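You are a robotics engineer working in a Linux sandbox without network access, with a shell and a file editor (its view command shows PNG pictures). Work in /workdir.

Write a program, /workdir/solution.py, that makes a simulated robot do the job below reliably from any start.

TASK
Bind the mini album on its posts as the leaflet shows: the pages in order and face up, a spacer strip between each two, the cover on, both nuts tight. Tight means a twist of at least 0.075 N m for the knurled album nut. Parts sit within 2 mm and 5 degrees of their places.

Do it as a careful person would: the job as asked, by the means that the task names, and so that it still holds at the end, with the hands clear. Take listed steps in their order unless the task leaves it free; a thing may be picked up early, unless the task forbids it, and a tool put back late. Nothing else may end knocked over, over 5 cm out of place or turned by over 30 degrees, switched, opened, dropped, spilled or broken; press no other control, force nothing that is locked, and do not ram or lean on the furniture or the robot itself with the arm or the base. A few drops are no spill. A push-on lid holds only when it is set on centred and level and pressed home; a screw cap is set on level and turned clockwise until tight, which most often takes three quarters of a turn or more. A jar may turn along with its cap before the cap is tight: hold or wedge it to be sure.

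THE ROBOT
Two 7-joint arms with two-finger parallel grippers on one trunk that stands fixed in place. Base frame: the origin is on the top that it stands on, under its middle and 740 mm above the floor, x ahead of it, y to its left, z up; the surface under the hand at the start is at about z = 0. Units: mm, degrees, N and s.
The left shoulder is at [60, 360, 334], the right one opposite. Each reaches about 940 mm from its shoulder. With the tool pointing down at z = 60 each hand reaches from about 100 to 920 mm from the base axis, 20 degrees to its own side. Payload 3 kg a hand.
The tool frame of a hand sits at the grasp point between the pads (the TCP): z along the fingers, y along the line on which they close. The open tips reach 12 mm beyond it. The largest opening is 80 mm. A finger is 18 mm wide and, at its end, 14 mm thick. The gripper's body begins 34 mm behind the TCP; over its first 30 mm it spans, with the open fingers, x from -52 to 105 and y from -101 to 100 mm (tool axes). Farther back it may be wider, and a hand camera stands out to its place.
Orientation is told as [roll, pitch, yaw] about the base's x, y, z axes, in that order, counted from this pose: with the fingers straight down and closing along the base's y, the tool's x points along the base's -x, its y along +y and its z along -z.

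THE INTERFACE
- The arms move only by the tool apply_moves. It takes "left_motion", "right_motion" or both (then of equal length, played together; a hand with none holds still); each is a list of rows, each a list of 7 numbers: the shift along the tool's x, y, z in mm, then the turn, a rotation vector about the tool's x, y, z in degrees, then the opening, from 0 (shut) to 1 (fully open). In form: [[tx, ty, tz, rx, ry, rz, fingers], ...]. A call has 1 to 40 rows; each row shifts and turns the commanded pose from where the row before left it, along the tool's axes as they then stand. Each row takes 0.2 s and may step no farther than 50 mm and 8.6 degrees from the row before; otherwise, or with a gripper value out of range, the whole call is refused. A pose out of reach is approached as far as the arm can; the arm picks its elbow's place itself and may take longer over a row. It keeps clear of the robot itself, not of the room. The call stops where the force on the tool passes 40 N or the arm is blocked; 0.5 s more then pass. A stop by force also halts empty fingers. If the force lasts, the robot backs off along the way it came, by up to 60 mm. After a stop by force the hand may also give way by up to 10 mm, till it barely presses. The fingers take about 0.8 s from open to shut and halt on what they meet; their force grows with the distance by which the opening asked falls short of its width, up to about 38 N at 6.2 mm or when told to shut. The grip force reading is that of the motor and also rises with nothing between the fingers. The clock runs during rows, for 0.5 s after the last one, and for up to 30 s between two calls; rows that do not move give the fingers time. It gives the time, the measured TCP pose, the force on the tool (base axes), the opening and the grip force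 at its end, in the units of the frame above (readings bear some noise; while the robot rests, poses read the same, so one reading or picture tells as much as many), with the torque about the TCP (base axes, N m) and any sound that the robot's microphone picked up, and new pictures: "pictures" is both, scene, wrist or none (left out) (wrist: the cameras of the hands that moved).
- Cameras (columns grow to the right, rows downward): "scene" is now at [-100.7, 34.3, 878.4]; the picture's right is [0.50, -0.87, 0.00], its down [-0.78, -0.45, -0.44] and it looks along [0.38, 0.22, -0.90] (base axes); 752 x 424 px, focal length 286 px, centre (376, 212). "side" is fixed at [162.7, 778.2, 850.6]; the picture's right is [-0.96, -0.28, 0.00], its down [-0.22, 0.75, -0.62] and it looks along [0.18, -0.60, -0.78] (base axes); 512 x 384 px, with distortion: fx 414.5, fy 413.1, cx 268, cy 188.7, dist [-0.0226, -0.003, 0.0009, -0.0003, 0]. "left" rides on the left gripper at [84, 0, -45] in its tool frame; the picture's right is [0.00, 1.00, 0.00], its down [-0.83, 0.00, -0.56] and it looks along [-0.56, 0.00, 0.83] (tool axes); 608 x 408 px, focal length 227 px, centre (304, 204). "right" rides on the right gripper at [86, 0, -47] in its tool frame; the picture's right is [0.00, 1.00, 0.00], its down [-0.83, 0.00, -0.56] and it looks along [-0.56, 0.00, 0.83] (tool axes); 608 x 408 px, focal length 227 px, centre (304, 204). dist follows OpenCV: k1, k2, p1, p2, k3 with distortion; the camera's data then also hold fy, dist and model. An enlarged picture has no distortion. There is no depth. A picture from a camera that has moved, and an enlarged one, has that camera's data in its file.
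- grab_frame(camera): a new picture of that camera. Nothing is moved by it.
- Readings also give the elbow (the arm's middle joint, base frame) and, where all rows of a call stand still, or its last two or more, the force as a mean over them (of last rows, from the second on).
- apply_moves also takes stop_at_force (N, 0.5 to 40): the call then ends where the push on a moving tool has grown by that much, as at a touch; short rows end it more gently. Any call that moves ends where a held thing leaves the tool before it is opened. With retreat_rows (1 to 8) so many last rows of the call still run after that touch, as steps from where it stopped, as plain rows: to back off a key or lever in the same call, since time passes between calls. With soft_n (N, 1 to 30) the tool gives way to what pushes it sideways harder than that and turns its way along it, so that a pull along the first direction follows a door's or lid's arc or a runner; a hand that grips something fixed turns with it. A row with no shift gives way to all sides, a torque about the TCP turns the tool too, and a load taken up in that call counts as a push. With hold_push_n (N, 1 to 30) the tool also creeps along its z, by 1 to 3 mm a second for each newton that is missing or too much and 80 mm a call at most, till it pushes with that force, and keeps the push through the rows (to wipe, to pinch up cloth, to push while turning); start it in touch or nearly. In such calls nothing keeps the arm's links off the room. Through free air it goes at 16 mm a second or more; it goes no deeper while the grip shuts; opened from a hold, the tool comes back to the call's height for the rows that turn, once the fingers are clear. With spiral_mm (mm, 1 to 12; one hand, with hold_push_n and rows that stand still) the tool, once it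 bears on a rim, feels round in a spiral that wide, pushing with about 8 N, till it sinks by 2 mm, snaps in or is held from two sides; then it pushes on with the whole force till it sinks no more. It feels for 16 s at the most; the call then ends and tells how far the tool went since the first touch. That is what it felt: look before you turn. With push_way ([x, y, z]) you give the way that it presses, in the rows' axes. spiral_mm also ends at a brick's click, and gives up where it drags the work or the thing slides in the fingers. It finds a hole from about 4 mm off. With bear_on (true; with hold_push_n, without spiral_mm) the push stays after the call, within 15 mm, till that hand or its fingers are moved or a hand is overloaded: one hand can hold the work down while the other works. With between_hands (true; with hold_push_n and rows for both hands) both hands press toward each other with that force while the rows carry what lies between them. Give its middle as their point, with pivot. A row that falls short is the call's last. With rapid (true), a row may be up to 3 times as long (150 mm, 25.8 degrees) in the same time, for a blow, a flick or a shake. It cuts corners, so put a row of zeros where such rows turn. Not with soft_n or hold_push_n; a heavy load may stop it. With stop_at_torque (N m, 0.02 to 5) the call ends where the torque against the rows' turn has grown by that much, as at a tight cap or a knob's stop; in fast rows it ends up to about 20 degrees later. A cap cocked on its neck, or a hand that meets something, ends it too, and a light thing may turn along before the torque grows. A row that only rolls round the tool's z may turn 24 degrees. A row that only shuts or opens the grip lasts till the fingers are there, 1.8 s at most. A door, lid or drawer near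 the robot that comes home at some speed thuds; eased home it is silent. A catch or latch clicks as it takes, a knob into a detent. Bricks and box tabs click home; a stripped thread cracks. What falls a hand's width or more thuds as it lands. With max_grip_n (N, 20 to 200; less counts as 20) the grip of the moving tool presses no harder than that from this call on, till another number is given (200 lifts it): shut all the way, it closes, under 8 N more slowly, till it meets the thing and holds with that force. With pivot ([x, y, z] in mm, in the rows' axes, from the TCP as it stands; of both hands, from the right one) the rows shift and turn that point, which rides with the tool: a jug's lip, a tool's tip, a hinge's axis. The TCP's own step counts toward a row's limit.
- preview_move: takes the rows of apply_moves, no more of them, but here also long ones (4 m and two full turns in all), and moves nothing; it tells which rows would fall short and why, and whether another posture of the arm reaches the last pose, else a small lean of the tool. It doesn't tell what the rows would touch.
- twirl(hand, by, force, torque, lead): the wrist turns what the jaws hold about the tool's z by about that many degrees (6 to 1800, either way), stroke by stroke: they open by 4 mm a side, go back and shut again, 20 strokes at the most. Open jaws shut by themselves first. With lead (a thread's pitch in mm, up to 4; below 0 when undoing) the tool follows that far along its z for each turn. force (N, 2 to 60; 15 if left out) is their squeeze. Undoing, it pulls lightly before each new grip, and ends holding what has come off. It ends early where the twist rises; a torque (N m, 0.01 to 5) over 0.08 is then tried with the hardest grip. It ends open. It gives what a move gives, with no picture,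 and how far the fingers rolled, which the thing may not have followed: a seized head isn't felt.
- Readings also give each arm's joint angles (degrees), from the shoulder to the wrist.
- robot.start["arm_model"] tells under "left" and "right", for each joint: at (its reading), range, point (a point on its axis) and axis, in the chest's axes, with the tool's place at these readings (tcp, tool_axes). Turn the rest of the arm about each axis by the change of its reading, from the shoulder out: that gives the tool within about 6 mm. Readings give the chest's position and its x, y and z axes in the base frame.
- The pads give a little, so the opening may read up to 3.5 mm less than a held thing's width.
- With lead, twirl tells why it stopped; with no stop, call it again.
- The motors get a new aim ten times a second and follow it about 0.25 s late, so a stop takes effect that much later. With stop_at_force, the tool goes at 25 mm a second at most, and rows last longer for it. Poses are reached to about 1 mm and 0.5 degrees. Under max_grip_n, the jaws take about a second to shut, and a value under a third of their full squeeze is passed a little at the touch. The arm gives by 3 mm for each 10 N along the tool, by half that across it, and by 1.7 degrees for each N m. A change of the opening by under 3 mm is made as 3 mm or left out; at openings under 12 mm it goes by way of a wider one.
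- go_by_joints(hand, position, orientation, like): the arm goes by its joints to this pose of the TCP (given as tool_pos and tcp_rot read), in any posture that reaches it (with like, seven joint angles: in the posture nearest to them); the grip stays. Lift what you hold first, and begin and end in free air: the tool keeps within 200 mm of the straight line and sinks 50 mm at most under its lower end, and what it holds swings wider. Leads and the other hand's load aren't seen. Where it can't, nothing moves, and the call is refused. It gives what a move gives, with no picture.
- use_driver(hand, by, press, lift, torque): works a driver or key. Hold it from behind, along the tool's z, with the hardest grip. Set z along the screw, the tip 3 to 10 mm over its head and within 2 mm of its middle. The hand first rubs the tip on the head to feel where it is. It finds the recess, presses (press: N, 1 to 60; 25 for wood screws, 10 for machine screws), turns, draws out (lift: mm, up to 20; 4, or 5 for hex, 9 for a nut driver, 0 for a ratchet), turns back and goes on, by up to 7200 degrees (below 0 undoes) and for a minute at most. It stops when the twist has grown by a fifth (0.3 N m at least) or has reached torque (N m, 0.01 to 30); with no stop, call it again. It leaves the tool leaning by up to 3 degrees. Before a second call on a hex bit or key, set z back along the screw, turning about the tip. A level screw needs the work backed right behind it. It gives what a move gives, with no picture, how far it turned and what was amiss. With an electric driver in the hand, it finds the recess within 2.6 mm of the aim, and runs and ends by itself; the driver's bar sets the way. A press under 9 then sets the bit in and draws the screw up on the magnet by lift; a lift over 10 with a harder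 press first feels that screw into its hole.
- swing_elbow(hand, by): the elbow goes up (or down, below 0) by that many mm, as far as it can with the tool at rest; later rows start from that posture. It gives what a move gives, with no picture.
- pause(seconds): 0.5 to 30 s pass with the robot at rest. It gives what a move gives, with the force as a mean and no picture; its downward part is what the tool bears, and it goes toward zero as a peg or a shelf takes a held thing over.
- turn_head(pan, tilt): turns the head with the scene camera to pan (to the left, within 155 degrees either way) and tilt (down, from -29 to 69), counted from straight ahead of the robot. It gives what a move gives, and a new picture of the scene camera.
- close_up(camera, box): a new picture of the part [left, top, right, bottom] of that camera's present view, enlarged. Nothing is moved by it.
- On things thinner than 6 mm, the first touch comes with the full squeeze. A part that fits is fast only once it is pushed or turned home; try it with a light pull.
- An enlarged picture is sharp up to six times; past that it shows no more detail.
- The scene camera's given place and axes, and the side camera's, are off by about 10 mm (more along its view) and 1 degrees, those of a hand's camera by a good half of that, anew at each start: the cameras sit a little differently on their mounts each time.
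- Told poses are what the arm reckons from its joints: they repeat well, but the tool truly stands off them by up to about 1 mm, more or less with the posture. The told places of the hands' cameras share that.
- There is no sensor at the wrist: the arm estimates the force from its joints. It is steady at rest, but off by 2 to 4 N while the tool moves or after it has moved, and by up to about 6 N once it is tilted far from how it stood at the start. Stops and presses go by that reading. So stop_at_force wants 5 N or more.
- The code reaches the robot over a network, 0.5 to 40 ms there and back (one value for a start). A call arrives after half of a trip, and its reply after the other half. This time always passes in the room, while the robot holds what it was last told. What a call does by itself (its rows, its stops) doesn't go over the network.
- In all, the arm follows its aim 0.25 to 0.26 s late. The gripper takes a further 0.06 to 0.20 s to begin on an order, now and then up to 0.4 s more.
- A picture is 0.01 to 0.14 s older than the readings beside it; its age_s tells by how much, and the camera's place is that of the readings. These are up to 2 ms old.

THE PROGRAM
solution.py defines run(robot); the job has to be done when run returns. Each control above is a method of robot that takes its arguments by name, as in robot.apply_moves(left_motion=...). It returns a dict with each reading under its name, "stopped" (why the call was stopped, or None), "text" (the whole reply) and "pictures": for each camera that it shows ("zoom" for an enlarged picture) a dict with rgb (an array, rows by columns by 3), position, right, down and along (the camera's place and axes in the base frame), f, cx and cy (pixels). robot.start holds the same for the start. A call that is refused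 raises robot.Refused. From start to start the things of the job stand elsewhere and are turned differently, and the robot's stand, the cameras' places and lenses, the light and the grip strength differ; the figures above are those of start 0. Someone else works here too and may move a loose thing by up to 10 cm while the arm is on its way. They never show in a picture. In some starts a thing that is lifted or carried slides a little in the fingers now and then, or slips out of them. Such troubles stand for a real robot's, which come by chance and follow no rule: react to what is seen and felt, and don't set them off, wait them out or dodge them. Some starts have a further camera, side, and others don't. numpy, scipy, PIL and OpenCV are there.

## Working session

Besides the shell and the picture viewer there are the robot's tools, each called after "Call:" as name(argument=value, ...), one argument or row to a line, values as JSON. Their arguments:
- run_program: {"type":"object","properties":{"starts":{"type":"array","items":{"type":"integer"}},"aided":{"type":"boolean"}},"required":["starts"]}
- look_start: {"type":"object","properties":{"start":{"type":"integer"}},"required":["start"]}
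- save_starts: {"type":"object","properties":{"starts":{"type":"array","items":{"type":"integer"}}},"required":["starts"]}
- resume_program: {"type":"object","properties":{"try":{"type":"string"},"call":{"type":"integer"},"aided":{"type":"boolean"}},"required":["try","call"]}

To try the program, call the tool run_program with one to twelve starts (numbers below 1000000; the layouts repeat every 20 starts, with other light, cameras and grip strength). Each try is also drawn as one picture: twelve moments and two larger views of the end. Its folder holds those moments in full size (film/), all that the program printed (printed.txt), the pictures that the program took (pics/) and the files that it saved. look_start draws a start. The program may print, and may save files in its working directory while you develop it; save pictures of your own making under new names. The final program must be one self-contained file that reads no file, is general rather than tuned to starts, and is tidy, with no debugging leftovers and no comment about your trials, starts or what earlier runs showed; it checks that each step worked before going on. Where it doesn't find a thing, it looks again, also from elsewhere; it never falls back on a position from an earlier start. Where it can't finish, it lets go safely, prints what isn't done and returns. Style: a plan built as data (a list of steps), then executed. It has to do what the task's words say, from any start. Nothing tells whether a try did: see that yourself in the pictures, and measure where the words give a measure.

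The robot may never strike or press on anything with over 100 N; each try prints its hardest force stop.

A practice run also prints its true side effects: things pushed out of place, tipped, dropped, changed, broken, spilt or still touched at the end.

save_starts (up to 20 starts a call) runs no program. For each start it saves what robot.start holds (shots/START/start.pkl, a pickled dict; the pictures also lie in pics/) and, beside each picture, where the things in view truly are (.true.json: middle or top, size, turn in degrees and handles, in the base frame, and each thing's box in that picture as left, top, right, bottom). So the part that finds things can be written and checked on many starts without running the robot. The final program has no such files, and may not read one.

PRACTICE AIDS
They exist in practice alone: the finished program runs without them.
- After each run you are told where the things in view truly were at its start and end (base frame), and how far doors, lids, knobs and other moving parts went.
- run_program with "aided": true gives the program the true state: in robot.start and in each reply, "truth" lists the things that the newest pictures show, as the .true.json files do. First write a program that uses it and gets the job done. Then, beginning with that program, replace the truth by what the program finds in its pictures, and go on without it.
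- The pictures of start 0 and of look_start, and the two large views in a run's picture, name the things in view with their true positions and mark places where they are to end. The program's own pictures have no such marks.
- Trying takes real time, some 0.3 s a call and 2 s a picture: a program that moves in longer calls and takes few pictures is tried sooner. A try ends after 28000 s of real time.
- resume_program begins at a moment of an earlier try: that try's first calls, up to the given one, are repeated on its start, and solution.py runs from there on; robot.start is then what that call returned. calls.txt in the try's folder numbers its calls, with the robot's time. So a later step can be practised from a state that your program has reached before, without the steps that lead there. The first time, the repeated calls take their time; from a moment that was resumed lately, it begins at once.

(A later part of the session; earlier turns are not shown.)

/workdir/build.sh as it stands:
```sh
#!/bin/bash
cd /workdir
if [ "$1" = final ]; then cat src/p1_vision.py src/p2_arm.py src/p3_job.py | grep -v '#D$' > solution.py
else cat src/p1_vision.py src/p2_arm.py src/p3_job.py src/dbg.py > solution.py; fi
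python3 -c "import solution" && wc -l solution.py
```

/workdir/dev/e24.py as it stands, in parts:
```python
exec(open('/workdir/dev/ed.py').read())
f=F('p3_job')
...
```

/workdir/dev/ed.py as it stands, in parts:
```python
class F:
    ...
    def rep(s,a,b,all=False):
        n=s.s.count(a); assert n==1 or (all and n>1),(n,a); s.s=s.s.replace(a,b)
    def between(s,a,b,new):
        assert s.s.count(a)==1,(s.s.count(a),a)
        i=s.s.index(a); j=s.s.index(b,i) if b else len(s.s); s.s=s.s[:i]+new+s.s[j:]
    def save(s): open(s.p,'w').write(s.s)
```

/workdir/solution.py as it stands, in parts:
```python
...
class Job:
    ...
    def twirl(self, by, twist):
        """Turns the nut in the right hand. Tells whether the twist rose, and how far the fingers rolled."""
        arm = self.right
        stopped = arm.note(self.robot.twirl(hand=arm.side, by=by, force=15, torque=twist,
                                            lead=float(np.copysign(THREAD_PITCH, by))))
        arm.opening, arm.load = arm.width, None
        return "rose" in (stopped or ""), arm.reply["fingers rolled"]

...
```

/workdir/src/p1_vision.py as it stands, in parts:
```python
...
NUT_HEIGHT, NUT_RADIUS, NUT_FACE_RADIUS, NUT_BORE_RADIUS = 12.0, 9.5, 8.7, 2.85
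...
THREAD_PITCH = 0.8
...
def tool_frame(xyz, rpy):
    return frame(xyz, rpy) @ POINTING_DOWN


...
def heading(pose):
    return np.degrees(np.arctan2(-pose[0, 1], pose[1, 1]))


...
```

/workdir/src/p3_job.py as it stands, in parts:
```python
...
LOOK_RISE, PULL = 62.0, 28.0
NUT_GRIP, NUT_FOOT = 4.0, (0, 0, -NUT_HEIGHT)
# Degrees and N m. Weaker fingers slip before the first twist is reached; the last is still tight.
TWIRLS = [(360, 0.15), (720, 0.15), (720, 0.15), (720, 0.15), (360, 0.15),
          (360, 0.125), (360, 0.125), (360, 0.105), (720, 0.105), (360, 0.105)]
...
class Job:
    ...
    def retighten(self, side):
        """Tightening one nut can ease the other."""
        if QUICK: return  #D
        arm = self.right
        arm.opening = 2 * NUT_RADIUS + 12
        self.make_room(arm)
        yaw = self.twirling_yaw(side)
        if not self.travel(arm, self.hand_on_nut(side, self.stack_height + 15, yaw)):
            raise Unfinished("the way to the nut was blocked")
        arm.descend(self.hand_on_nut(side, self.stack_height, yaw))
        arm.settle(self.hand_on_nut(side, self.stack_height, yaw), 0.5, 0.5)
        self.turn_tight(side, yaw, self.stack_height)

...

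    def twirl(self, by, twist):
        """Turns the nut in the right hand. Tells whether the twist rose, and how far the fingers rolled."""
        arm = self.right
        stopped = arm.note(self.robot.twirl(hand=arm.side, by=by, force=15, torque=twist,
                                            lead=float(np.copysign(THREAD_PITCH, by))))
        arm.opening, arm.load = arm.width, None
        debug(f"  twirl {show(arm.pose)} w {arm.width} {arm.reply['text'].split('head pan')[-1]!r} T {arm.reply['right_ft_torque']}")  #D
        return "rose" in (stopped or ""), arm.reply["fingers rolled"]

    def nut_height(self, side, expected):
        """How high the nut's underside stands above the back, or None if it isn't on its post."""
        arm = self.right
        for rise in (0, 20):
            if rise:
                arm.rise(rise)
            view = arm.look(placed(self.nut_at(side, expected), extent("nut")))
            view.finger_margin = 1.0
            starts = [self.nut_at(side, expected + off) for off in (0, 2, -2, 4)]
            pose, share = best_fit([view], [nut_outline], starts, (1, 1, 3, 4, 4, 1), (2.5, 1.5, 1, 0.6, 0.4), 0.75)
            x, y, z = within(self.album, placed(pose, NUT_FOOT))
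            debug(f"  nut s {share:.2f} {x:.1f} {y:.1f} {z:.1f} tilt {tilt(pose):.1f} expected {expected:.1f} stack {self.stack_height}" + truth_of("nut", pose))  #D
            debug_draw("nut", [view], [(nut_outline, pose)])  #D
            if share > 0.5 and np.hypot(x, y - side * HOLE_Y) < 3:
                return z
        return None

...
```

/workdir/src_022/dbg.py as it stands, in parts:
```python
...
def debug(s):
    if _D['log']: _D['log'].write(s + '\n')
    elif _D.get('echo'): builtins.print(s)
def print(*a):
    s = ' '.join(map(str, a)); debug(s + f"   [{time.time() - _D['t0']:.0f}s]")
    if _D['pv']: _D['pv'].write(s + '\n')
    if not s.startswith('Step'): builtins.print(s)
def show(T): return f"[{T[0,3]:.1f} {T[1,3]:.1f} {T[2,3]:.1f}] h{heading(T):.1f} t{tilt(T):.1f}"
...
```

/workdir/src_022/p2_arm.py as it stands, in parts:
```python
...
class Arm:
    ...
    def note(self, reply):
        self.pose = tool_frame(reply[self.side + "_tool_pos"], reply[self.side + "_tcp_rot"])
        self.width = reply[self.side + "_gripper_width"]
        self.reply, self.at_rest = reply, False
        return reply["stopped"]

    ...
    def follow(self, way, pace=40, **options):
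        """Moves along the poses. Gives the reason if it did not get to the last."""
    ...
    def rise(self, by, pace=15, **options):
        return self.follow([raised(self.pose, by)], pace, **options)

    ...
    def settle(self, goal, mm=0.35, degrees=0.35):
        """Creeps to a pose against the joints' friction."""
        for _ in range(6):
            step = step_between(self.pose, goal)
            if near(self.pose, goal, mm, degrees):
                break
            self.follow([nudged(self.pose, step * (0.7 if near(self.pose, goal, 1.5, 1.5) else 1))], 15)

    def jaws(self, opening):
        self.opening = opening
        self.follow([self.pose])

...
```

Call:
resume_program(
  try="023_start146",
  call=950,
)

```text
start 146: the program ran to its end; ended at 1450 s after 52 calls; force stops 0; side effects: album nut is still touched; picture: runs/024_start146/film.png
truly, at the start (base frame, mm): blue album page middle [290.0, 80.0, 18.0], turned -90.0 degrees; spacer strip middle [285.0, 565.0, 16.0], turned 0.0 degrees; pink album page middle [205.0, 460.0, 18.0], turned -90.0 degrees; spacer strip middle [285.0, -25.0, 16.0], turned 0.0 degrees; green album page middle [375.0, 460.0, 18.0], turned -90.0 degrees; spacer strip middle [285.0, 615.0, 16.0], turned 0.0 degrees; yellow album page middle [205.0, 80.0, 18.0], turned -90.0 degrees; spacer strip middle [285.0, -75.0, 16.0], turned 0.0 degrees; purple album page middle [290.0, 460.0, 16.0], turned -90.0 degrees; rose-print album cover middle [375.0, 80.0, 16.0], turned -90.0 degrees; knurled album nut middle [330.0, 310.0, 12.0], turned -90.0 degrees; knurled album nut middle [330.0, 230.0, 12.0], turned -90.0 degrees; mini album leaflet middle [564.0, 252.0, 133.0], turned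 -92.0 degrees; grey craft board middle [300.0, 270.0, 7.0], turned -90.0 degrees; album back with posts middle [230.0, 270.0, 30.0], turned -90.0 degrees
truly, at the end (base frame, mm): blue album page middle [230.0, 270.0, 15.0], turned -90.0 degrees; spacer strip middle [249.0, 270.0, 30.0], turned 90.0 degrees; pink album page middle [230.0, 270.0, 22.0], turned -90.0 degrees; spacer strip middle [248.0, 270.0, 23.0], turned 90.0 degrees; green album page middle [231.0, 270.0, 29.0], turned -90.0 degrees; spacer strip middle [249.0, 270.0, 37.0], turned 90.0 degrees; yellow album page middle [231.0, 270.0, 36.0], turned -90.0 degrees; spacer strip middle [249.0, 270.0, 16.0], turned 90.0 degrees; purple album page middle [231.0, 270.0, 41.0], turned -90.0 degrees; rose-print album cover middle [231.0, 270.0, 44.0], turned -90.0 degrees; knurled album nut middle [249.0, 230.0, 53.0], turned -135.0 degrees; knurled album nut middle [249.0, 310.0, 54.0], turned 44.0 degrees; album back with posts middle [230.0, 270.0, 30.0], turned -90.0 degrees; grey craft board middle [300.0, 270.0, 7.0], turned -90.0 degrees; mini album leaflet middle [564.0, 252.0, 133.0], turned -92.0 degrees; napkin middle [499.0, 885.0, 25.0], its own corners [[529.0, 977.0, 2.0], [477.0, 919.0, 10.0], [518.0, 768.0, 0.0], [569.0, 794.0, 48.0]], 18% lying open
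w is in reach
   yaw 90 right hand would fall short: row 1 (row 1: the arm would meet the robot's body; short by 0.0 mm and 11.0 degrees; no clear posture reaches the last pose from here; it does with the tool turned by [7.0
settled [248.6, 309.7, 64.8] [0.0, -0.2, 160.0] [46.4, 52.8, 34.0, 89.0, -35.7, 49.3, -66.4] [228.9, -115.8, 471.0] 29.3 ', tilt: [36.2, 64.4]'
twirl [248.6, 310.0, 65.5] [-0.2, 0.5, 159.7] [48.2, 51.8, 31.8, 89.2, -34.1, 48.7, -66.5] [222.0, -114.0, 474.0] 29.3 ', tilt: [36.2, 64.4]\nfingers rolled: 280.0\nstrokes: 9'
   yaw -90 right hand would fall short: row 1 (row 1: the arm would meet the robot's body; short by 0.0 mm and 33.0 degrees; no clear posture reaches the last pose from here; it does with the tool turned by [5.0
   yaw -60 every row is in reach
   yaw -40 every row is in reach
   yaw -20 every row is in reach
   yaw -10 every row is in reach
   yaw 10 every row is in reach
   yaw 20 every row is in reach
   yaw 40 every row is in reach
   yaw 60 every row is in reach
   yaw 90 right hand would fall short: row 1 (row 1: the arm would meet the robot's body; short by 0.0 mm and 20.0 degrees; no clear posture reaches the last pose from here; it does with the tool turned by [5.0
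settled [248.7, 310.2, 64.8] [0.0, -0.2, 160.2] [46.4, 52.8, 34.0, 89.0, -35.7, 49.4, -66.5] [229.1, -116.0, 469.9] 29.3 ', tilt: [36.2, 64.4]'
twirl [248.6, 310.2, 64.8] [0.0, -0.2, 160.2] [46.4, 52.8, 34.0, 89.0, -35.7, 49.3, -66.5] [229.1, -116.0, 469.9] 18.2 ', tilt: [36.2, 64.4]\nfingers rolled: 0.0\nstrokes: 0\nstopped: the arm has no room for the strokes'
   yaw -90 right hand would fall short: row 1 (row 1: the arm would meet the robot's body; short by 0.0 mm and 33.0 degrees; no clear posture reaches the last pose from here; it does with the tool turned by [5.0
   yaw -60 every row is in reach
   yaw -40 every row is in reach
   yaw -20 every row is in reach
   yaw -10 every row is in reach
   yaw 10 every row is in reach
   yaw 20 every row is in reach
   yaw 40 every row is in reach
   yaw 60 every row is in reach
   yaw 90 right hand would fall short: row 1 (row 1: the arm would meet the robot's body; short by 0.0 mm and 20.0 degrees; no clear posture reaches the last pose from here; it does with the tool turned by [5.0
settled [248.6, 310.2, 64.8] [0.0, -0.2, 160.2] [46.4, 52.8, 34.0, 89.0, -35.7, 49.3, -66.5] [229.1, -116.0, 469.9] 18.2 ', tilt: [36.2, 64.4]\nfingers rolled: 0.0\nstrokes: 0\nstopped: the arm has no room for the strokes'
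```

```bash
cd /workdir; ls runs | tail -3; cat runs/024_start146/printed.txt | cut -c1-330; cp solution.py dev/exp_024.py; cp dev/final_023.py solution.py
```

```text
023_start150
023_start151
024_start146
start [248.4, 310.2, 66.1] [-0.1, -0.2, 160.3] [42.9, 54.9, 38.8, 88.6, -40.7, 51.4, -64.3] [241.1, -121.1, 462.9] 28.9 ', tilt: [36.2, 64.4]'
   yaw -90 right hand would fall short: row 1 (row 1: the arm would meet the robot's body; short by 0.0 mm and 33.0 degrees; no clear posture reaches the last pose from here; it does with the tool turned by [5.0
   yaw -60 every row is in reach
   yaw -40 every row is in reach
   yaw -20 every row is in reach
   yaw -10 every row is in reach
   yaw 10 every row is in reach
   yaw 20 every row is in reach
   yaw 40 every row is in reach
   yaw 60 every row is in reach
   yaw 90 right hand would fall short: row 1 (row 1: the arm would meet the robot's body; short by 0.0 mm and 21.0 degrees; no clear posture reaches the last pose from here; it does with the tool turned by [5.0
twirl [248.9, 310.0, 64.7] [0.0, -0.2, 150.2] [47.5, 52.2, 32.5, 89.2, -34.1, 48.7, -57.4] [225.0, -115.0, 473.1] 29.3 ', tilt: [36.2, 64.4]\nfingers rolled: 360.0\nstrokes: 8'
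   yaw -90 right hand would fall short: row 1 (row 1: the arm would meet the robot's body; short by 0.0 mm and 42.0 degrees; no clear posture reaches the last pose from here; it does with the tool turned by [-4.
   yaw -60 right hand would fall short: row 1 (row 1: the arm would meet the robot's body; short by 0.0 mm and 12.0 degrees; no clear posture reaches the last pose from here; it does with the tool turned by [0.0
   yaw -40 every row is in reach
   yaw -20 every row is in reach
   yaw -10 every row is in reach
   yaw 10 every row is in reach
   yaw 20 every row is in reach
   yaw 40 every row is in reach
   yaw 60 every row is in reach
   yaw 90 right hand would fall short: row 1 (row 1: the arm would meet the robot's body; short by 0.0 mm and 11.0 degrees; no clear posture reaches the last pose from here; it does with the tool turned by [7.0
settled [248.6, 309.7, 64.8] [0.0, -0.2, 160.0] [46.4, 52.8, 34.0, 89.0, -35.7, 49.3, -66.4] [228.9, -115.8, 471.0] 29.3 ', tilt: [36.2, 64.4]'
twirl [248.6, 310.0, 65.5] [-0.2, 0.5, 159.7] [48.2, 51.8, 31.8, 89.2, -34.1, 48.7, -66.5] [222.0, -114.0, 474.0] 29.3 ', tilt: [36.2, 64.4]\nfingers rolled: 280.0\nstrokes: 9'
   yaw -90 right hand would fall short: row 1 (row 1: the arm would meet the robot's body; short by 0.0 mm and 33.0 degrees; no clear posture reaches the last pose from here; it does with the tool turned by [5.0
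   yaw -60 every row is in reach
   yaw -40 every row is in reach
   yaw -20 every row is in reach
   yaw -10 every row is in reach
   yaw 10 every row is in reach
   yaw 20 every row is in reach
   yaw 40 every row is in reach
   yaw 60 every row is in reach
   yaw 90 right hand would fall short: row 1 (row 1: the arm would meet the robot's body; short by 0.0 mm and 20.0 degrees; no clear posture reaches the last pose from here; it does with the tool turned by [5.0
settled [248.7, 310.2, 64.8] [0.0, -0.2, 160.2] [46.4, 52.8, 34.0, 89.0, -35.7, 49.4, -66.5] [229.1, -116.0, 469.9] 29.3 ', tilt: [36.2, 64.4]'
twirl [248.6, 310.2, 64.8] [0.0, -0.2, 160.2] [46.4, 52.8, 34.0, 89.0, -35.7, 49.3, -66.5] [229.1, -116.0, 469.9] 18.2 ', tilt: [36.2, 64.4]\nfingers rolled: 0.0\nstrokes: 0\nstopped: the arm has no room for the strokes'
   yaw -90 right hand would fall short: row 1 (row 1: the arm would meet the robot's body; short by 0.0 mm and 33.0 degrees; no clear posture reaches the last pose from here; it does with the tool turned by [5.0
   yaw -60 every row is in reach
   yaw -40 every row is in reach
   yaw -20 every row is in reach
   yaw -10 every row is in reach
   yaw 10 every row is in reach
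   yaw 20 every row is in reach
   yaw 40 every row is in reach
   yaw 60 every row is in reach
   yaw 90 right hand would fall short: row 1 (row 1: the arm would meet the robot's body; short by 0.0 mm and 20.0 degrees; no clear posture reaches the last pose from here; it does with the tool turned by [5.0
settled [248.6, 310.2, 64.8] [0.0, -0.2, 160.2] [46.4, 52.8, 34.0, 89.0, -35.7, 49.3, -66.5] [229.1, -116.0, 469.9] 18.2 ', tilt: [36.2, 64.4]\nfingers rolled: 0.0\nstrokes: 0\nstopped: the arm has no room for the strokes'
```

```bash
cd /workdir && cat src/p1_vision.py src/p2_arm.py | grep -v '#D$' > solution.py; cat >> solution.py <<'E'

def run(robot):
    robot.start['pictures'] = {'right': robot.grab_frame(camera='right')['pictures']['right']}
    arm = Arm(robot, 'right'); arm.opening = arm.width
    def state(tag):
        r = arm.reply
        print(tag, r['right_tool_pos'], r['right_tcp_rot'][2], r['right_joint angles'], r['right_elbow'], r['right_gripper_width'], repr(r['text'].split('head pan')[-1][20:]))
    home = arm.pose[:3, 3] + (0.2, 0.3, 0); sign = 1
    for elbow in (0, 200, -100):
        if elbow:
            try: arm.note(robot.swing_elbow(hand='right', by=elbow)); state(f'elbow {elbow}')
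            except robot.Refused as e: print('refused', e)
        for yaw in (160, 145, 130, 172, 185, 200):
            arm.jaws(30); goal = tool_frame(home, (0, 0, yaw)); arm.follow([goal]); arm.settle(goal, 0.4, 0.5)
            arm.note(robot.twirl(hand='right', by=120 * sign, force=15, torque=0.15, lead=0.8 * sign)); arm.opening = arm.width
            state(f'yaw {yaw} by {120 * sign}')
    arm.jaws(30); arm.rise(30)
E
```

```text
(no output)
```

Call:
resume_program(
  try="023_start146",
  call=950,
)

```text
start 146: the program ran to its end; ended at 1807 s after 109 calls; force stops 0; side effects: none; picture: runs/025_start146/film.png
truly, at the start (base frame, mm): blue album page middle [290.0, 80.0, 18.0], turned -90.0 degrees; spacer strip middle [285.0, 565.0, 16.0], turned 0.0 degrees; pink album page middle [205.0, 460.0, 18.0], turned -90.0 degrees; spacer strip middle [285.0, -25.0, 16.0], turned 0.0 degrees; green album page middle [375.0, 460.0, 18.0], turned -90.0 degrees; spacer strip middle [285.0, 615.0, 16.0], turned 0.0 degrees; yellow album page middle [205.0, 80.0, 18.0], turned -90.0 degrees; spacer strip middle [285.0, -75.0, 16.0], turned 0.0 degrees; purple album page middle [290.0, 460.0, 16.0], turned -90.0 degrees; rose-print album cover middle [375.0, 80.0, 16.0], turned -90.0 degrees; knurled album nut middle [330.0, 310.0, 12.0], turned -90.0 degrees; knurled album nut middle [330.0, 230.0, 12.0], turned -90.0 degrees; mini album leaflet middle [564.0, 252.0, 133.0], turned -92.0 degrees; grey craft board middle [300.0, 270.0, 7.0], turned -90.0 degrees; album back with posts middle [230.0, 270.0, 30.0], turned -90.0 degrees
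truly, at the end (base frame, mm): blue album page middle [230.0, 270.0, 15.0], turned -90.0 degrees; spacer strip middle [249.0, 270.0, 30.0], turned 90.0 degrees; pink album page middle [230.0, 270.0, 22.0], turned -90.0 degrees; spacer strip middle [248.0, 270.0, 23.0], turned 90.0 degrees; green album page middle [230.0, 270.0, 29.0], turned -90.0 degrees; spacer strip middle [249.0, 270.0, 37.0], turned 90.0 degrees; yellow album page middle [230.0, 270.0, 36.0], turned -90.0 degrees; spacer strip middle [248.0, 270.0, 16.0], turned 90.0 degrees; purple album page middle [230.0, 270.0, 41.0], turned -90.0 degrees; rose-print album cover middle [230.0, 270.0, 44.0], turned -90.0 degrees; knurled album nut middle [248.0, 230.0, 53.0], turned -136.0 degrees; knurled album nut middle [249.0, 310.0, 53.0], turned -66.0 degrees; album back with posts middle [230.0, 270.0, 30.0], turned -90.0 degrees; grey craft board middle [300.0, 270.0, 7.0], turned -90.0 degrees; mini album leaflet middle [564.0, 252.0, 133.0], turned -92.0 degrees; napkin middle [499.0, 885.0, 25.0], its own corners [[529.0, 977.0, 2.0], [477.0, 919.0, 10.0], [518.0, 768.0, 0.0], [569.0, 794.0, 48.0]], 18% lying open
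10.4, 66.2] -160.3 [46.5, 52.6, 33.9, 89.1, -35.5, 49.2, -106.2] [227.9, -116.0, 472.0] 17.9 ''
yaw 160 by 120 [248.8, 310.2, 65.9] 160.3 [45.6, 53.4, 35.3, 88.5, -36.7, 50.5, -66.3] [232.1, -117.1, 468.1] 17.9 '\nfingers rolled: 0.0\nstrokes: 0\nstopped: the arm has no room for the strokes'
yaw 145 by 120 [248.6, 310.3, 66.0] -175.2 [43.4, 54.7, 38.4, 88.5, -40.6, 51.4, -88.7] [238.9, -119.9, 464.2] 28.9 '\nfingers rolled: 120.0\nstrokes: 4'
yaw 130 by 120 [248.9, 310.1, 66.3] 170.1 [43.6, 54.3, 37.9, 88.8, -40.2, 50.8, -74.1] [239.0, -120.3, 465.0] 29.3 '\nfingers rolled: 120.0\nstrokes: 3'
yaw 172 by 120 [248.9, 309.8, 65.5] 171.9 [44.9, 53.7, 36.3, 88.8, -38.8, 50.6, -76.5] [233.9, -118.1, 467.2] 29.3 '\nfingers rolled: 120.0\nstrokes: 4'
yaw 185 by 120 [248.7, 310.4, 65.7] 174.4 [45.2, 53.6, 35.7, 88.7, -37.3, 50.2, -80.1] [233.0, -117.0, 468.0] 29.3 '\nfingers rolled: 120.0\nstrokes: 4'
yaw 200 by 120 [248.5, 310.3, 66.2] -160.1 [42.7, 55.2, 39.4, 88.3, -41.3, 51.8, -103.6] [242.0, -121.1, 462.1] 18.2 '\nfingers rolled: 0.0\nstrokes: 0\nstopped: the wrist has no room to roll'
elbow -100 [248.5, 310.2, 66.2] -160.2 [25.0, 81.2, 73.8, 85.4, -79.5, 74.7, -92.1] [312.9, -154.9, 360.0] 17.9 ''
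yaw 160 by 120 [249.4, 309.8, 66.2] -176.2 [26.5, 76.3, 68.7, 85.8, -73.8, 70.4, -76.9] [307.0, -151.0, 380.0] 28.9 '\nfingers rolled: 33.0\nstrokes: 3\nstopped: the twist at the wrist rose to the torque asked for'
yaw 145 by 120 [248.1, 309.6, 65.1] -176.0 [30.0, 69.1, 60.5, 86.7, -65.1, 63.9, -78.7] [291.9, -142.9, 409.0] 28.9 '\nfingers rolled: 77.0\nstrokes: 4\nstopped: the twist at the wrist rose to the torque asked for'
yaw 130 by 120 [248.4, 310.3, 65.6] 154.3 [33.1, 64.5, 54.5, 86.9, -58.1, 59.9, -51.3] [279.1, -137.1, 426.9] 28.9 '\nfingers rolled: 30.0\nstrokes: 2\nstopped: the twist at the wrist rose to the torque asked for'
yaw 172 by 120 [248.3, 310.4, 65.2] 155.0 [36.0, 61.2, 49.6, 87.3, -52.5, 57.0, -54.1] [268.1, -131.0, 439.1] 28.9 '\nfingers rolled: 51.0\nstrokes: 4\nstopped: the twist at the wrist rose to the torque asked for'
yaw 185 by 120 [248.3, 310.2, 66.1] 124.2 [39.8, 57.3, 43.4, 88.1, -45.7, 53.5, -26.0] [253.0, -125.0, 454.1] 28.9 '\nfingers rolled: 48.0\nstrokes: 2\nstopped: the twist at the wrist rose to the torque asked for'
yaw 200 by 120 [247.9, 310.2, 65.9] 154.5 [38.3, 58.7, 45.8, 87.8, -48.4, 54.8, -55.0] [259.1, -128.0, 448.8] 28.9 '\nfingers rolled: 39.0\nstrokes: 2\nstopped: the twist at the wrist rose to the torque asked for'
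```

```bash
cd /workdir && cp solution.py dev/exp_025.py; cp dev/final_023.py solution.py; cat runs/025_start146/printed.txt | cut -c1-260
```

```text
yaw 160 by 120 [249.2, 309.6, 66.7] 159.8 [44.6, 53.6, 36.5, 88.9, -38.7, 50.6, -64.6] [234.9, -118.9, 468.0] 28.9 '\nfingers rolled: 120.0\nstrokes: 3'
yaw 145 by 120 [248.9, 310.4, 65.7] -175.3 [43.0, 55.0, 38.7, 88.4, -40.2, 51.4, -89.2] [241.0, -121.0, 462.9] 30.0 '\nfingers rolled: 120.0\nstrokes: 4'
yaw 130 by 120 [248.8, 310.2, 66.1] 169.4 [44.0, 54.3, 37.5, 88.6, -39.9, 51.1, -73.6] [237.0, -118.7, 464.9] 29.3 '\nfingers rolled: 120.0\nstrokes: 3'
yaw 172 by 120 [249.4, 310.1, 65.6] 171.7 [44.9, 53.7, 36.2, 88.7, -38.5, 50.6, -76.6] [234.1, -118.1, 467.1] 29.3 '\nfingers rolled: 120.0\nstrokes: 4'
yaw 185 by 120 [249.4, 310.1, 66.7] 174.9 [45.3, 53.4, 35.6, 88.6, -37.3, 50.5, -80.5] [231.9, -117.1, 468.2] 29.3 '\nfingers rolled: 120.0\nstrokes: 4'
yaw 200 by 120 [248.8, 310.4, 66.2] -160.3 [42.6, 55.1, 39.3, 88.6, -41.3, 51.3, -103.5] [242.1, -122.0, 462.9] 18.2 '\nfingers rolled: 0.0\nstrokes: 0\nstopped: the wrist has no room to roll'
elbow 200 [248.8, 310.4, 66.2] -160.3 [46.5, 52.6, 33.9, 89.1, -35.5, 49.2, -106.2] [227.9, -116.0, 472.0] 17.9 ''
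yaw 160 by 120 [248.8, 310.2, 65.9] 160.3 [45.6, 53.4, 35.3, 88.5, -36.7, 50.5, -66.3] [232.1, -117.1, 468.1] 17.9 '\nfingers rolled: 0.0\nstrokes: 0\nstopped: the arm has no room for the strokes'
yaw 145 by 120 [248.6, 310.3, 66.0] -175.2 [43.4, 54.7, 38.4, 88.5, -40.6, 51.4, -88.7] [238.9, -119.9, 464.2] 28.9 '\nfingers rolled: 120.0\nstrokes: 4'
yaw 130 by 120 [248.9, 310.1, 66.3] 170.1 [43.6, 54.3, 37.9, 88.8, -40.2, 50.8, -74.1] [239.0, -120.3, 465.0] 29.3 '\nfingers rolled: 120.0\nstrokes: 3'
yaw 172 by 120 [248.9, 309.8, 65.5] 171.9 [44.9, 53.7, 36.3, 88.8, -38.8, 50.6, -76.5] [233.9, -118.1, 467.2] 29.3 '\nfingers rolled: 120.0\nstrokes: 4'
yaw 185 by 120 [248.7, 310.4, 65.7] 174.4 [45.2, 53.6, 35.7, 88.7, -37.3, 50.2, -80.1] [233.0, -117.0, 468.0] 29.3 '\nfingers rolled: 120.0\nstrokes: 4'
yaw 200 by 120 [248.5, 310.3, 66.2] -160.1 [42.7, 55.2, 39.4, 88.3, -41.3, 51.8, -103.6] [242.0, -121.1, 462.1] 18.2 '\nfingers rolled: 0.0\nstrokes: 0\nstopped: the wrist has no room to roll'
elbow -100 [248.5, 310.2, 66.2] -160.2 [25.0, 81.2, 73.8, 85.4, -79.5, 74.7, -92.1] [312.9, -154.9, 360.0] 17.9 ''
yaw 160 by 120 [249.4, 309.8, 66.2] -176.2 [26.5, 76.3, 68.7, 85.8, -73.8, 70.4, -76.9] [307.0, -151.0, 380.0] 28.9 '\nfingers rolled: 33.0\nstrokes: 3\nstopped: the twist at the wrist rose to the torque asked for'
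yaw 145 by 120 [248.1, 309.6, 65.1] -176.0 [30.0, 69.1, 60.5, 86.7, -65.1, 63.9, -78.7] [291.9, -142.9, 409.0] 28.9 '\nfingers rolled: 77.0\nstrokes: 4\nstopped: the twist at the wrist rose to the torque asked for'
yaw 130 by 120 [248.4, 310.3, 65.6] 154.3 [33.1, 64.5, 54.5, 86.9, -58.1, 59.9, -51.3] [279.1, -137.1, 426.9] 28.9 '\nfingers rolled: 30.0\nstrokes: 2\nstopped: the twist at the wrist rose to the torque asked for'
yaw 172 by 120 [248.3, 310.4, 65.2] 155.0 [36.0, 61.2, 49.6, 87.3, -52.5, 57.0, -54.1] [268.1, -131.0, 439.1] 28.9 '\nfingers rolled: 51.0\nstrokes: 4\nstopped: the twist at the wrist rose to the torque asked for'
yaw 185 by 120 [248.3, 310.2, 66.1] 124.2 [39.8, 57.3, 43.4, 88.1, -45.7, 53.5, -26.0] [253.0, -125.0, 454.1] 28.9 '\nfingers rolled: 48.0\nstrokes: 2\nstopped: the twist at the wrist rose to the torque asked for'
yaw 200 by 120 [247.9, 310.2, 65.9] 154.5 [38.3, 58.7, 45.8, 87.8, -48.4, 54.8, -55.0] [259.1, -128.0, 448.8] 28.9 '\nfingers rolled: 39.0\nstrokes: 2\nstopped: the twist at the wrist rose to the torque asked for'
```

```bash
cd /workdir && cp -r src src_023 && cat > dev/e25.py <<'E'
exec(open('/workdir/dev/ed.py').read())
f=F('p3_job')
f.between('''    def twirl(self, by, twist):''','''    def nut_height(self, side, expected):''','''    def twirl(self, by, twist):
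        """Turns the nut under the right hand. Tells whether the twist rose, and how far the fingers rolled.

        Where the arm is cramped, the strokes are short, and some headings leave no room for them at all.
        """
        arm, way, rolled = self.right, np.sign(by), 0
        headings = [heading(arm.pose) + change for change in (-15, 12, -30, 25)]
        for _ in range(8):
            stopped = arm.note(self.robot.twirl(hand=arm.side, by=float(by - way * rolled), force=15, torque=twist,
                                                lead=float(way * THREAD_PITCH))) or ""
            arm.opening, arm.load = arm.width, None
            debug(f"  twirl {show(arm.pose)} w {arm.width} {arm.reply['text'].split('head pan')[-1]!r} T {arm.reply['right_ft_torque']}")  #D
            rolled += abs(arm.reply["fingers rolled"])
            if "no room" in stopped:
                arm.jaws(NUT_CLEARANCE)
                if not headings:
                    break
                turned = tool_frame(arm.pose[:3, 3], (0, 0, headings.pop(0)))
                arm.follow([turned])
                arm.settle(turned, 0.5, 1)
            elif stopped or rolled > abs(by) - 90 or arm.width < 2 * NUT_RADIUS + 1:
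                break
        return "rose" in stopped, rolled

''')
f.rep('''NUT_GRIP, NUT_FOOT = 4.0, (0, 0, -NUT_HEIGHT)
''','''NUT_GRIP, NUT_FOOT, NUT_CLEARANCE = 4.0, (0, 0, -NUT_HEIGHT), 2 * NUT_RADIUS + 12
''')
f.rep('''        arm.opening = 2 * NUT_RADIUS + 12
''','''        arm.opening = NUT_CLEARANCE
''')
f.save()
E
python3 dev/e25.py && cat src/p1_vision.py src/p2_arm.py src/p3_job.py | grep -v '#D$' > solution.py; cat >> solution.py <<'E'

def run(robot):
    robot.start['pictures'] = {s: robot.grab_frame(camera=s)['pictures'][s] for s in ('left', 'right')}
    job = Job(robot); arm = job.right; arm.opening = arm.width
    note = arm.note
    def loud(r):
        if 'fingers rolled' in r: print('   ', r['right_tool_pos'], r['right_tcp_rot'][2], r['right_gripper_width'], repr(r['text'].split('head pan')[-1][20:]))
        return note(r)
    arm.note = loud
    home = arm.pose[:3, 3] + (0.3, 0.5, 0)
    for by, twist in TWIRLS[1:]:
        arm.settle(tool_frame(home, (0, 0, 160)), 0.5, 0.5)
        rose, rolled = job.twirl(by, twist); print(by, twist, rose, rolled, arm.reply['time'])
        home[2] -= 0.8 * rolled / 360
        if rose and rolled < 45: break
    arm.rise(30)
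E
```

```text
(no output)
```

Call:
resume_program(
  try="023_start146",
  call=950,
)

```text
start 146: the program ran to its end; ended at 1621 s after 29 calls; force stops 0; side effects: none; picture: runs/026_start146/film.png
truly, at the start (base frame, mm): blue album page middle [290.0, 80.0, 18.0], turned -90.0 degrees; spacer strip middle [285.0, 565.0, 16.0], turned 0.0 degrees; pink album page middle [205.0, 460.0, 18.0], turned -90.0 degrees; spacer strip middle [285.0, -25.0, 16.0], turned 0.0 degrees; green album page middle [375.0, 460.0, 18.0], turned -90.0 degrees; spacer strip middle [285.0, 615.0, 16.0], turned 0.0 degrees; yellow album page middle [205.0, 80.0, 18.0], turned -90.0 degrees; spacer strip middle [285.0, -75.0, 16.0], turned 0.0 degrees; purple album page middle [290.0, 460.0, 16.0], turned -90.0 degrees; rose-print album cover middle [375.0, 80.0, 16.0], turned -90.0 degrees; knurled album nut middle [330.0, 310.0, 12.0], turned -90.0 degrees; knurled album nut middle [330.0, 230.0, 12.0], turned -90.0 degrees; mini album leaflet middle [564.0, 252.0, 133.0], turned -92.0 degrees; grey craft board middle [300.0, 270.0, 7.0], turned -90.0 degrees; album back with posts middle [230.0, 270.0, 30.0], turned -90.0 degrees
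truly, at the end (base frame, mm): blue album page middle [229.0, 271.0, 15.0], turned -90.0 degrees; spacer strip middle [249.0, 271.0, 30.0], turned 90.0 degrees; pink album page middle [229.0, 271.0, 22.0], turned -90.0 degrees; spacer strip middle [248.0, 271.0, 23.0], turned 90.0 degrees; green album page middle [230.0, 271.0, 29.0], turned -90.0 degrees; spacer strip middle [249.0, 271.0, 37.0], turned 90.0 degrees; yellow album page middle [230.0, 271.0, 36.0], turned -90.0 degrees; spacer strip middle [248.0, 271.0, 16.0], turned 90.0 degrees; purple album page middle [230.0, 271.0, 41.0], turned -90.0 degrees; rose-print album cover middle [230.0, 271.0, 44.0], turned -90.0 degrees; knurled album nut middle [248.0, 231.0, 53.0], turned -135.0 degrees; knurled album nut middle [248.0, 311.0, 53.0], turned -66.0 degrees; album back with posts middle [230.0, 271.0, 30.0], turned -90.0 degrees; grey craft board middle [300.0, 270.0, 7.0], turned -90.0 degrees; mini album leaflet middle [564.0, 252.0, 133.0], turned -92.0 degrees; napkin middle [499.0, 885.0, 25.0], its own corners [[529.0, 977.0, 2.0], [477.0, 919.0, 10.0], [518.0, 768.0, 0.0], [569.0, 794.0, 48.0]], 18% lying open
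    [248.1, 310.5, 64.1] 148.6 29.3 '\nfingers rolled: 360.0\nstrokes: 8'
    [248.0, 310.6, 62.8] 169.0 30.0 '\nfingers rolled: 260.0\nstrokes: 8'
    [248.0, 310.6, 62.7] 169.0 17.9 '\nfingers rolled: 0.0\nstrokes: 0\nstopped: the arm has no room for the strokes'
    [248.4, 309.8, 62.6] 164.9 28.9 '\nfingers rolled: 100.0\nstrokes: 3'
720 0.15 False 720.0 1468.8
    [248.2, 310.0, 63.8] 169.0 28.9 '\nfingers rolled: 230.0\nstrokes: 8'
    [248.1, 310.0, 63.8] 169.0 17.9 '\nfingers rolled: 0.0\nstrokes: 0\nstopped: the arm has no room for the strokes'
    [247.4, 309.6, 63.9] 177.7 29.3 '\nfingers rolled: 141.0\nstrokes: 6\nstopped: the twist at the wrist rose to the torque asked for'
720 0.15 True 371.0 1589.8
    [248.9, 310.7, 63.3] 159.8 17.9 '\nfingers rolled: 0.0\nstrokes: 0\nstopped: the arm has no room for the strokes'
    [248.4, 310.4, 62.7] -173.8 30.0 '\nfingers rolled: 18.0\nstrokes: 2\nstopped: the twist at the wrist rose to the torque asked for'
720 0.15 True 18.0 1619.8
```

```bash
cd /workdir && ./build.sh final; cat runs/026_start146/printed.txt | cut -c1-260
```

```text
1699 solution.py
    [248.1, 310.5, 64.1] 148.6 29.3 '\nfingers rolled: 360.0\nstrokes: 8'
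    [248.0, 310.6, 62.8] 169.0 30.0 '\nfingers rolled: 260.0\nstrokes: 8'
    [248.0, 310.6, 62.7] 169.0 17.9 '\nfingers rolled: 0.0\nstrokes: 0\nstopped: the arm has no room for the strokes'
    [248.4, 309.8, 62.6] 164.9 28.9 '\nfingers rolled: 100.0\nstrokes: 3'
720 0.15 False 720.0 1468.8
    [248.2, 310.0, 63.8] 169.0 28.9 '\nfingers rolled: 230.0\nstrokes: 8'
    [248.1, 310.0, 63.8] 169.0 17.9 '\nfingers rolled: 0.0\nstrokes: 0\nstopped: the arm has no room for the strokes'
    [247.4, 309.6, 63.9] 177.7 29.3 '\nfingers rolled: 141.0\nstrokes: 6\nstopped: the twist at the wrist rose to the torque asked for'
720 0.15 True 371.0 1589.8
    [248.9, 310.7, 63.3] 159.8 17.9 '\nfingers rolled: 0.0\nstrokes: 0\nstopped: the arm has no room for the strokes'
    [248.4, 310.4, 62.7] -173.8 30.0 '\nfingers rolled: 18.0\nstrokes: 2\nstopped: the twist at the wrist rose to the torque asked for'
720 0.15 True 18.0 1619.8
```

```bash
cd /workdir && ./build.sh final && awk 'length>120' solution.py; grep -n "debug\|QUICK\|truth\|sys\." solution.py; cp solution.py dev/final_027.py; diff dev/final_023.py solution.py
```

```text
1699 solution.py
772c772
< NUT_GRIP, NUT_FOOT = 4.0, (0, 0, -NUT_HEIGHT)
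---
> NUT_GRIP, NUT_FOOT, NUT_CLEARANCE = 4.0, (0, 0, -NUT_HEIGHT), 2 * NUT_RADIUS + 12
1541c1541
<         arm.opening = 2 * NUT_RADIUS + 12
---
>         arm.opening = NUT_CLEARANCE
1584,1589c1584,1604
<         """Turns the nut in the right hand. Tells whether the twist rose, and how far the fingers rolled."""
<         arm = self.right
<         stopped = arm.note(self.robot.twirl(hand=arm.side, by=by, force=15, torque=twist,
<                                             lead=float(np.copysign(THREAD_PITCH, by))))
<         arm.opening, arm.load = arm.width, None
<         return "rose" in (stopped or ""), arm.reply["fingers rolled"]
---
>         """Turns the nut under the right hand. Tells whether the twist rose, and how far the fingers rolled.
> 
>         Where the arm is cramped, the strokes are short, and some headings leave no room for them at all.
>         """
>         arm, way, rolled = self.right, np.sign(by), 0
>         headings = [heading(arm.pose) + change for change in (-15, 12, -30, 25)]
>         for _ in range(8):
>             stopped = arm.note(self.robot.twirl(hand=arm.side, by=float(by - way * rolled), force=15, torque=twist,
>                                                 lead=float(way * THREAD_PITCH))) or ""
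>             arm.opening, arm.load = arm.width, None
>             rolled += abs(arm.reply["fingers rolled"])
>             if "no room" in stopped:
>                 arm.jaws(NUT_CLEARANCE)
>                 if not headings:
>                     break
>                 turned = tool_frame(arm.pose[:3, 3], (0, 0, headings.pop(0)))
>                 arm.follow([turned])
>                 arm.settle(turned, 0.5, 1)
>             elif stopped or rolled > abs(by) - 90 or arm.width < 2 * NUT_RADIUS + 1:
>                 break
>         return "rose" in stopped, rolled
```

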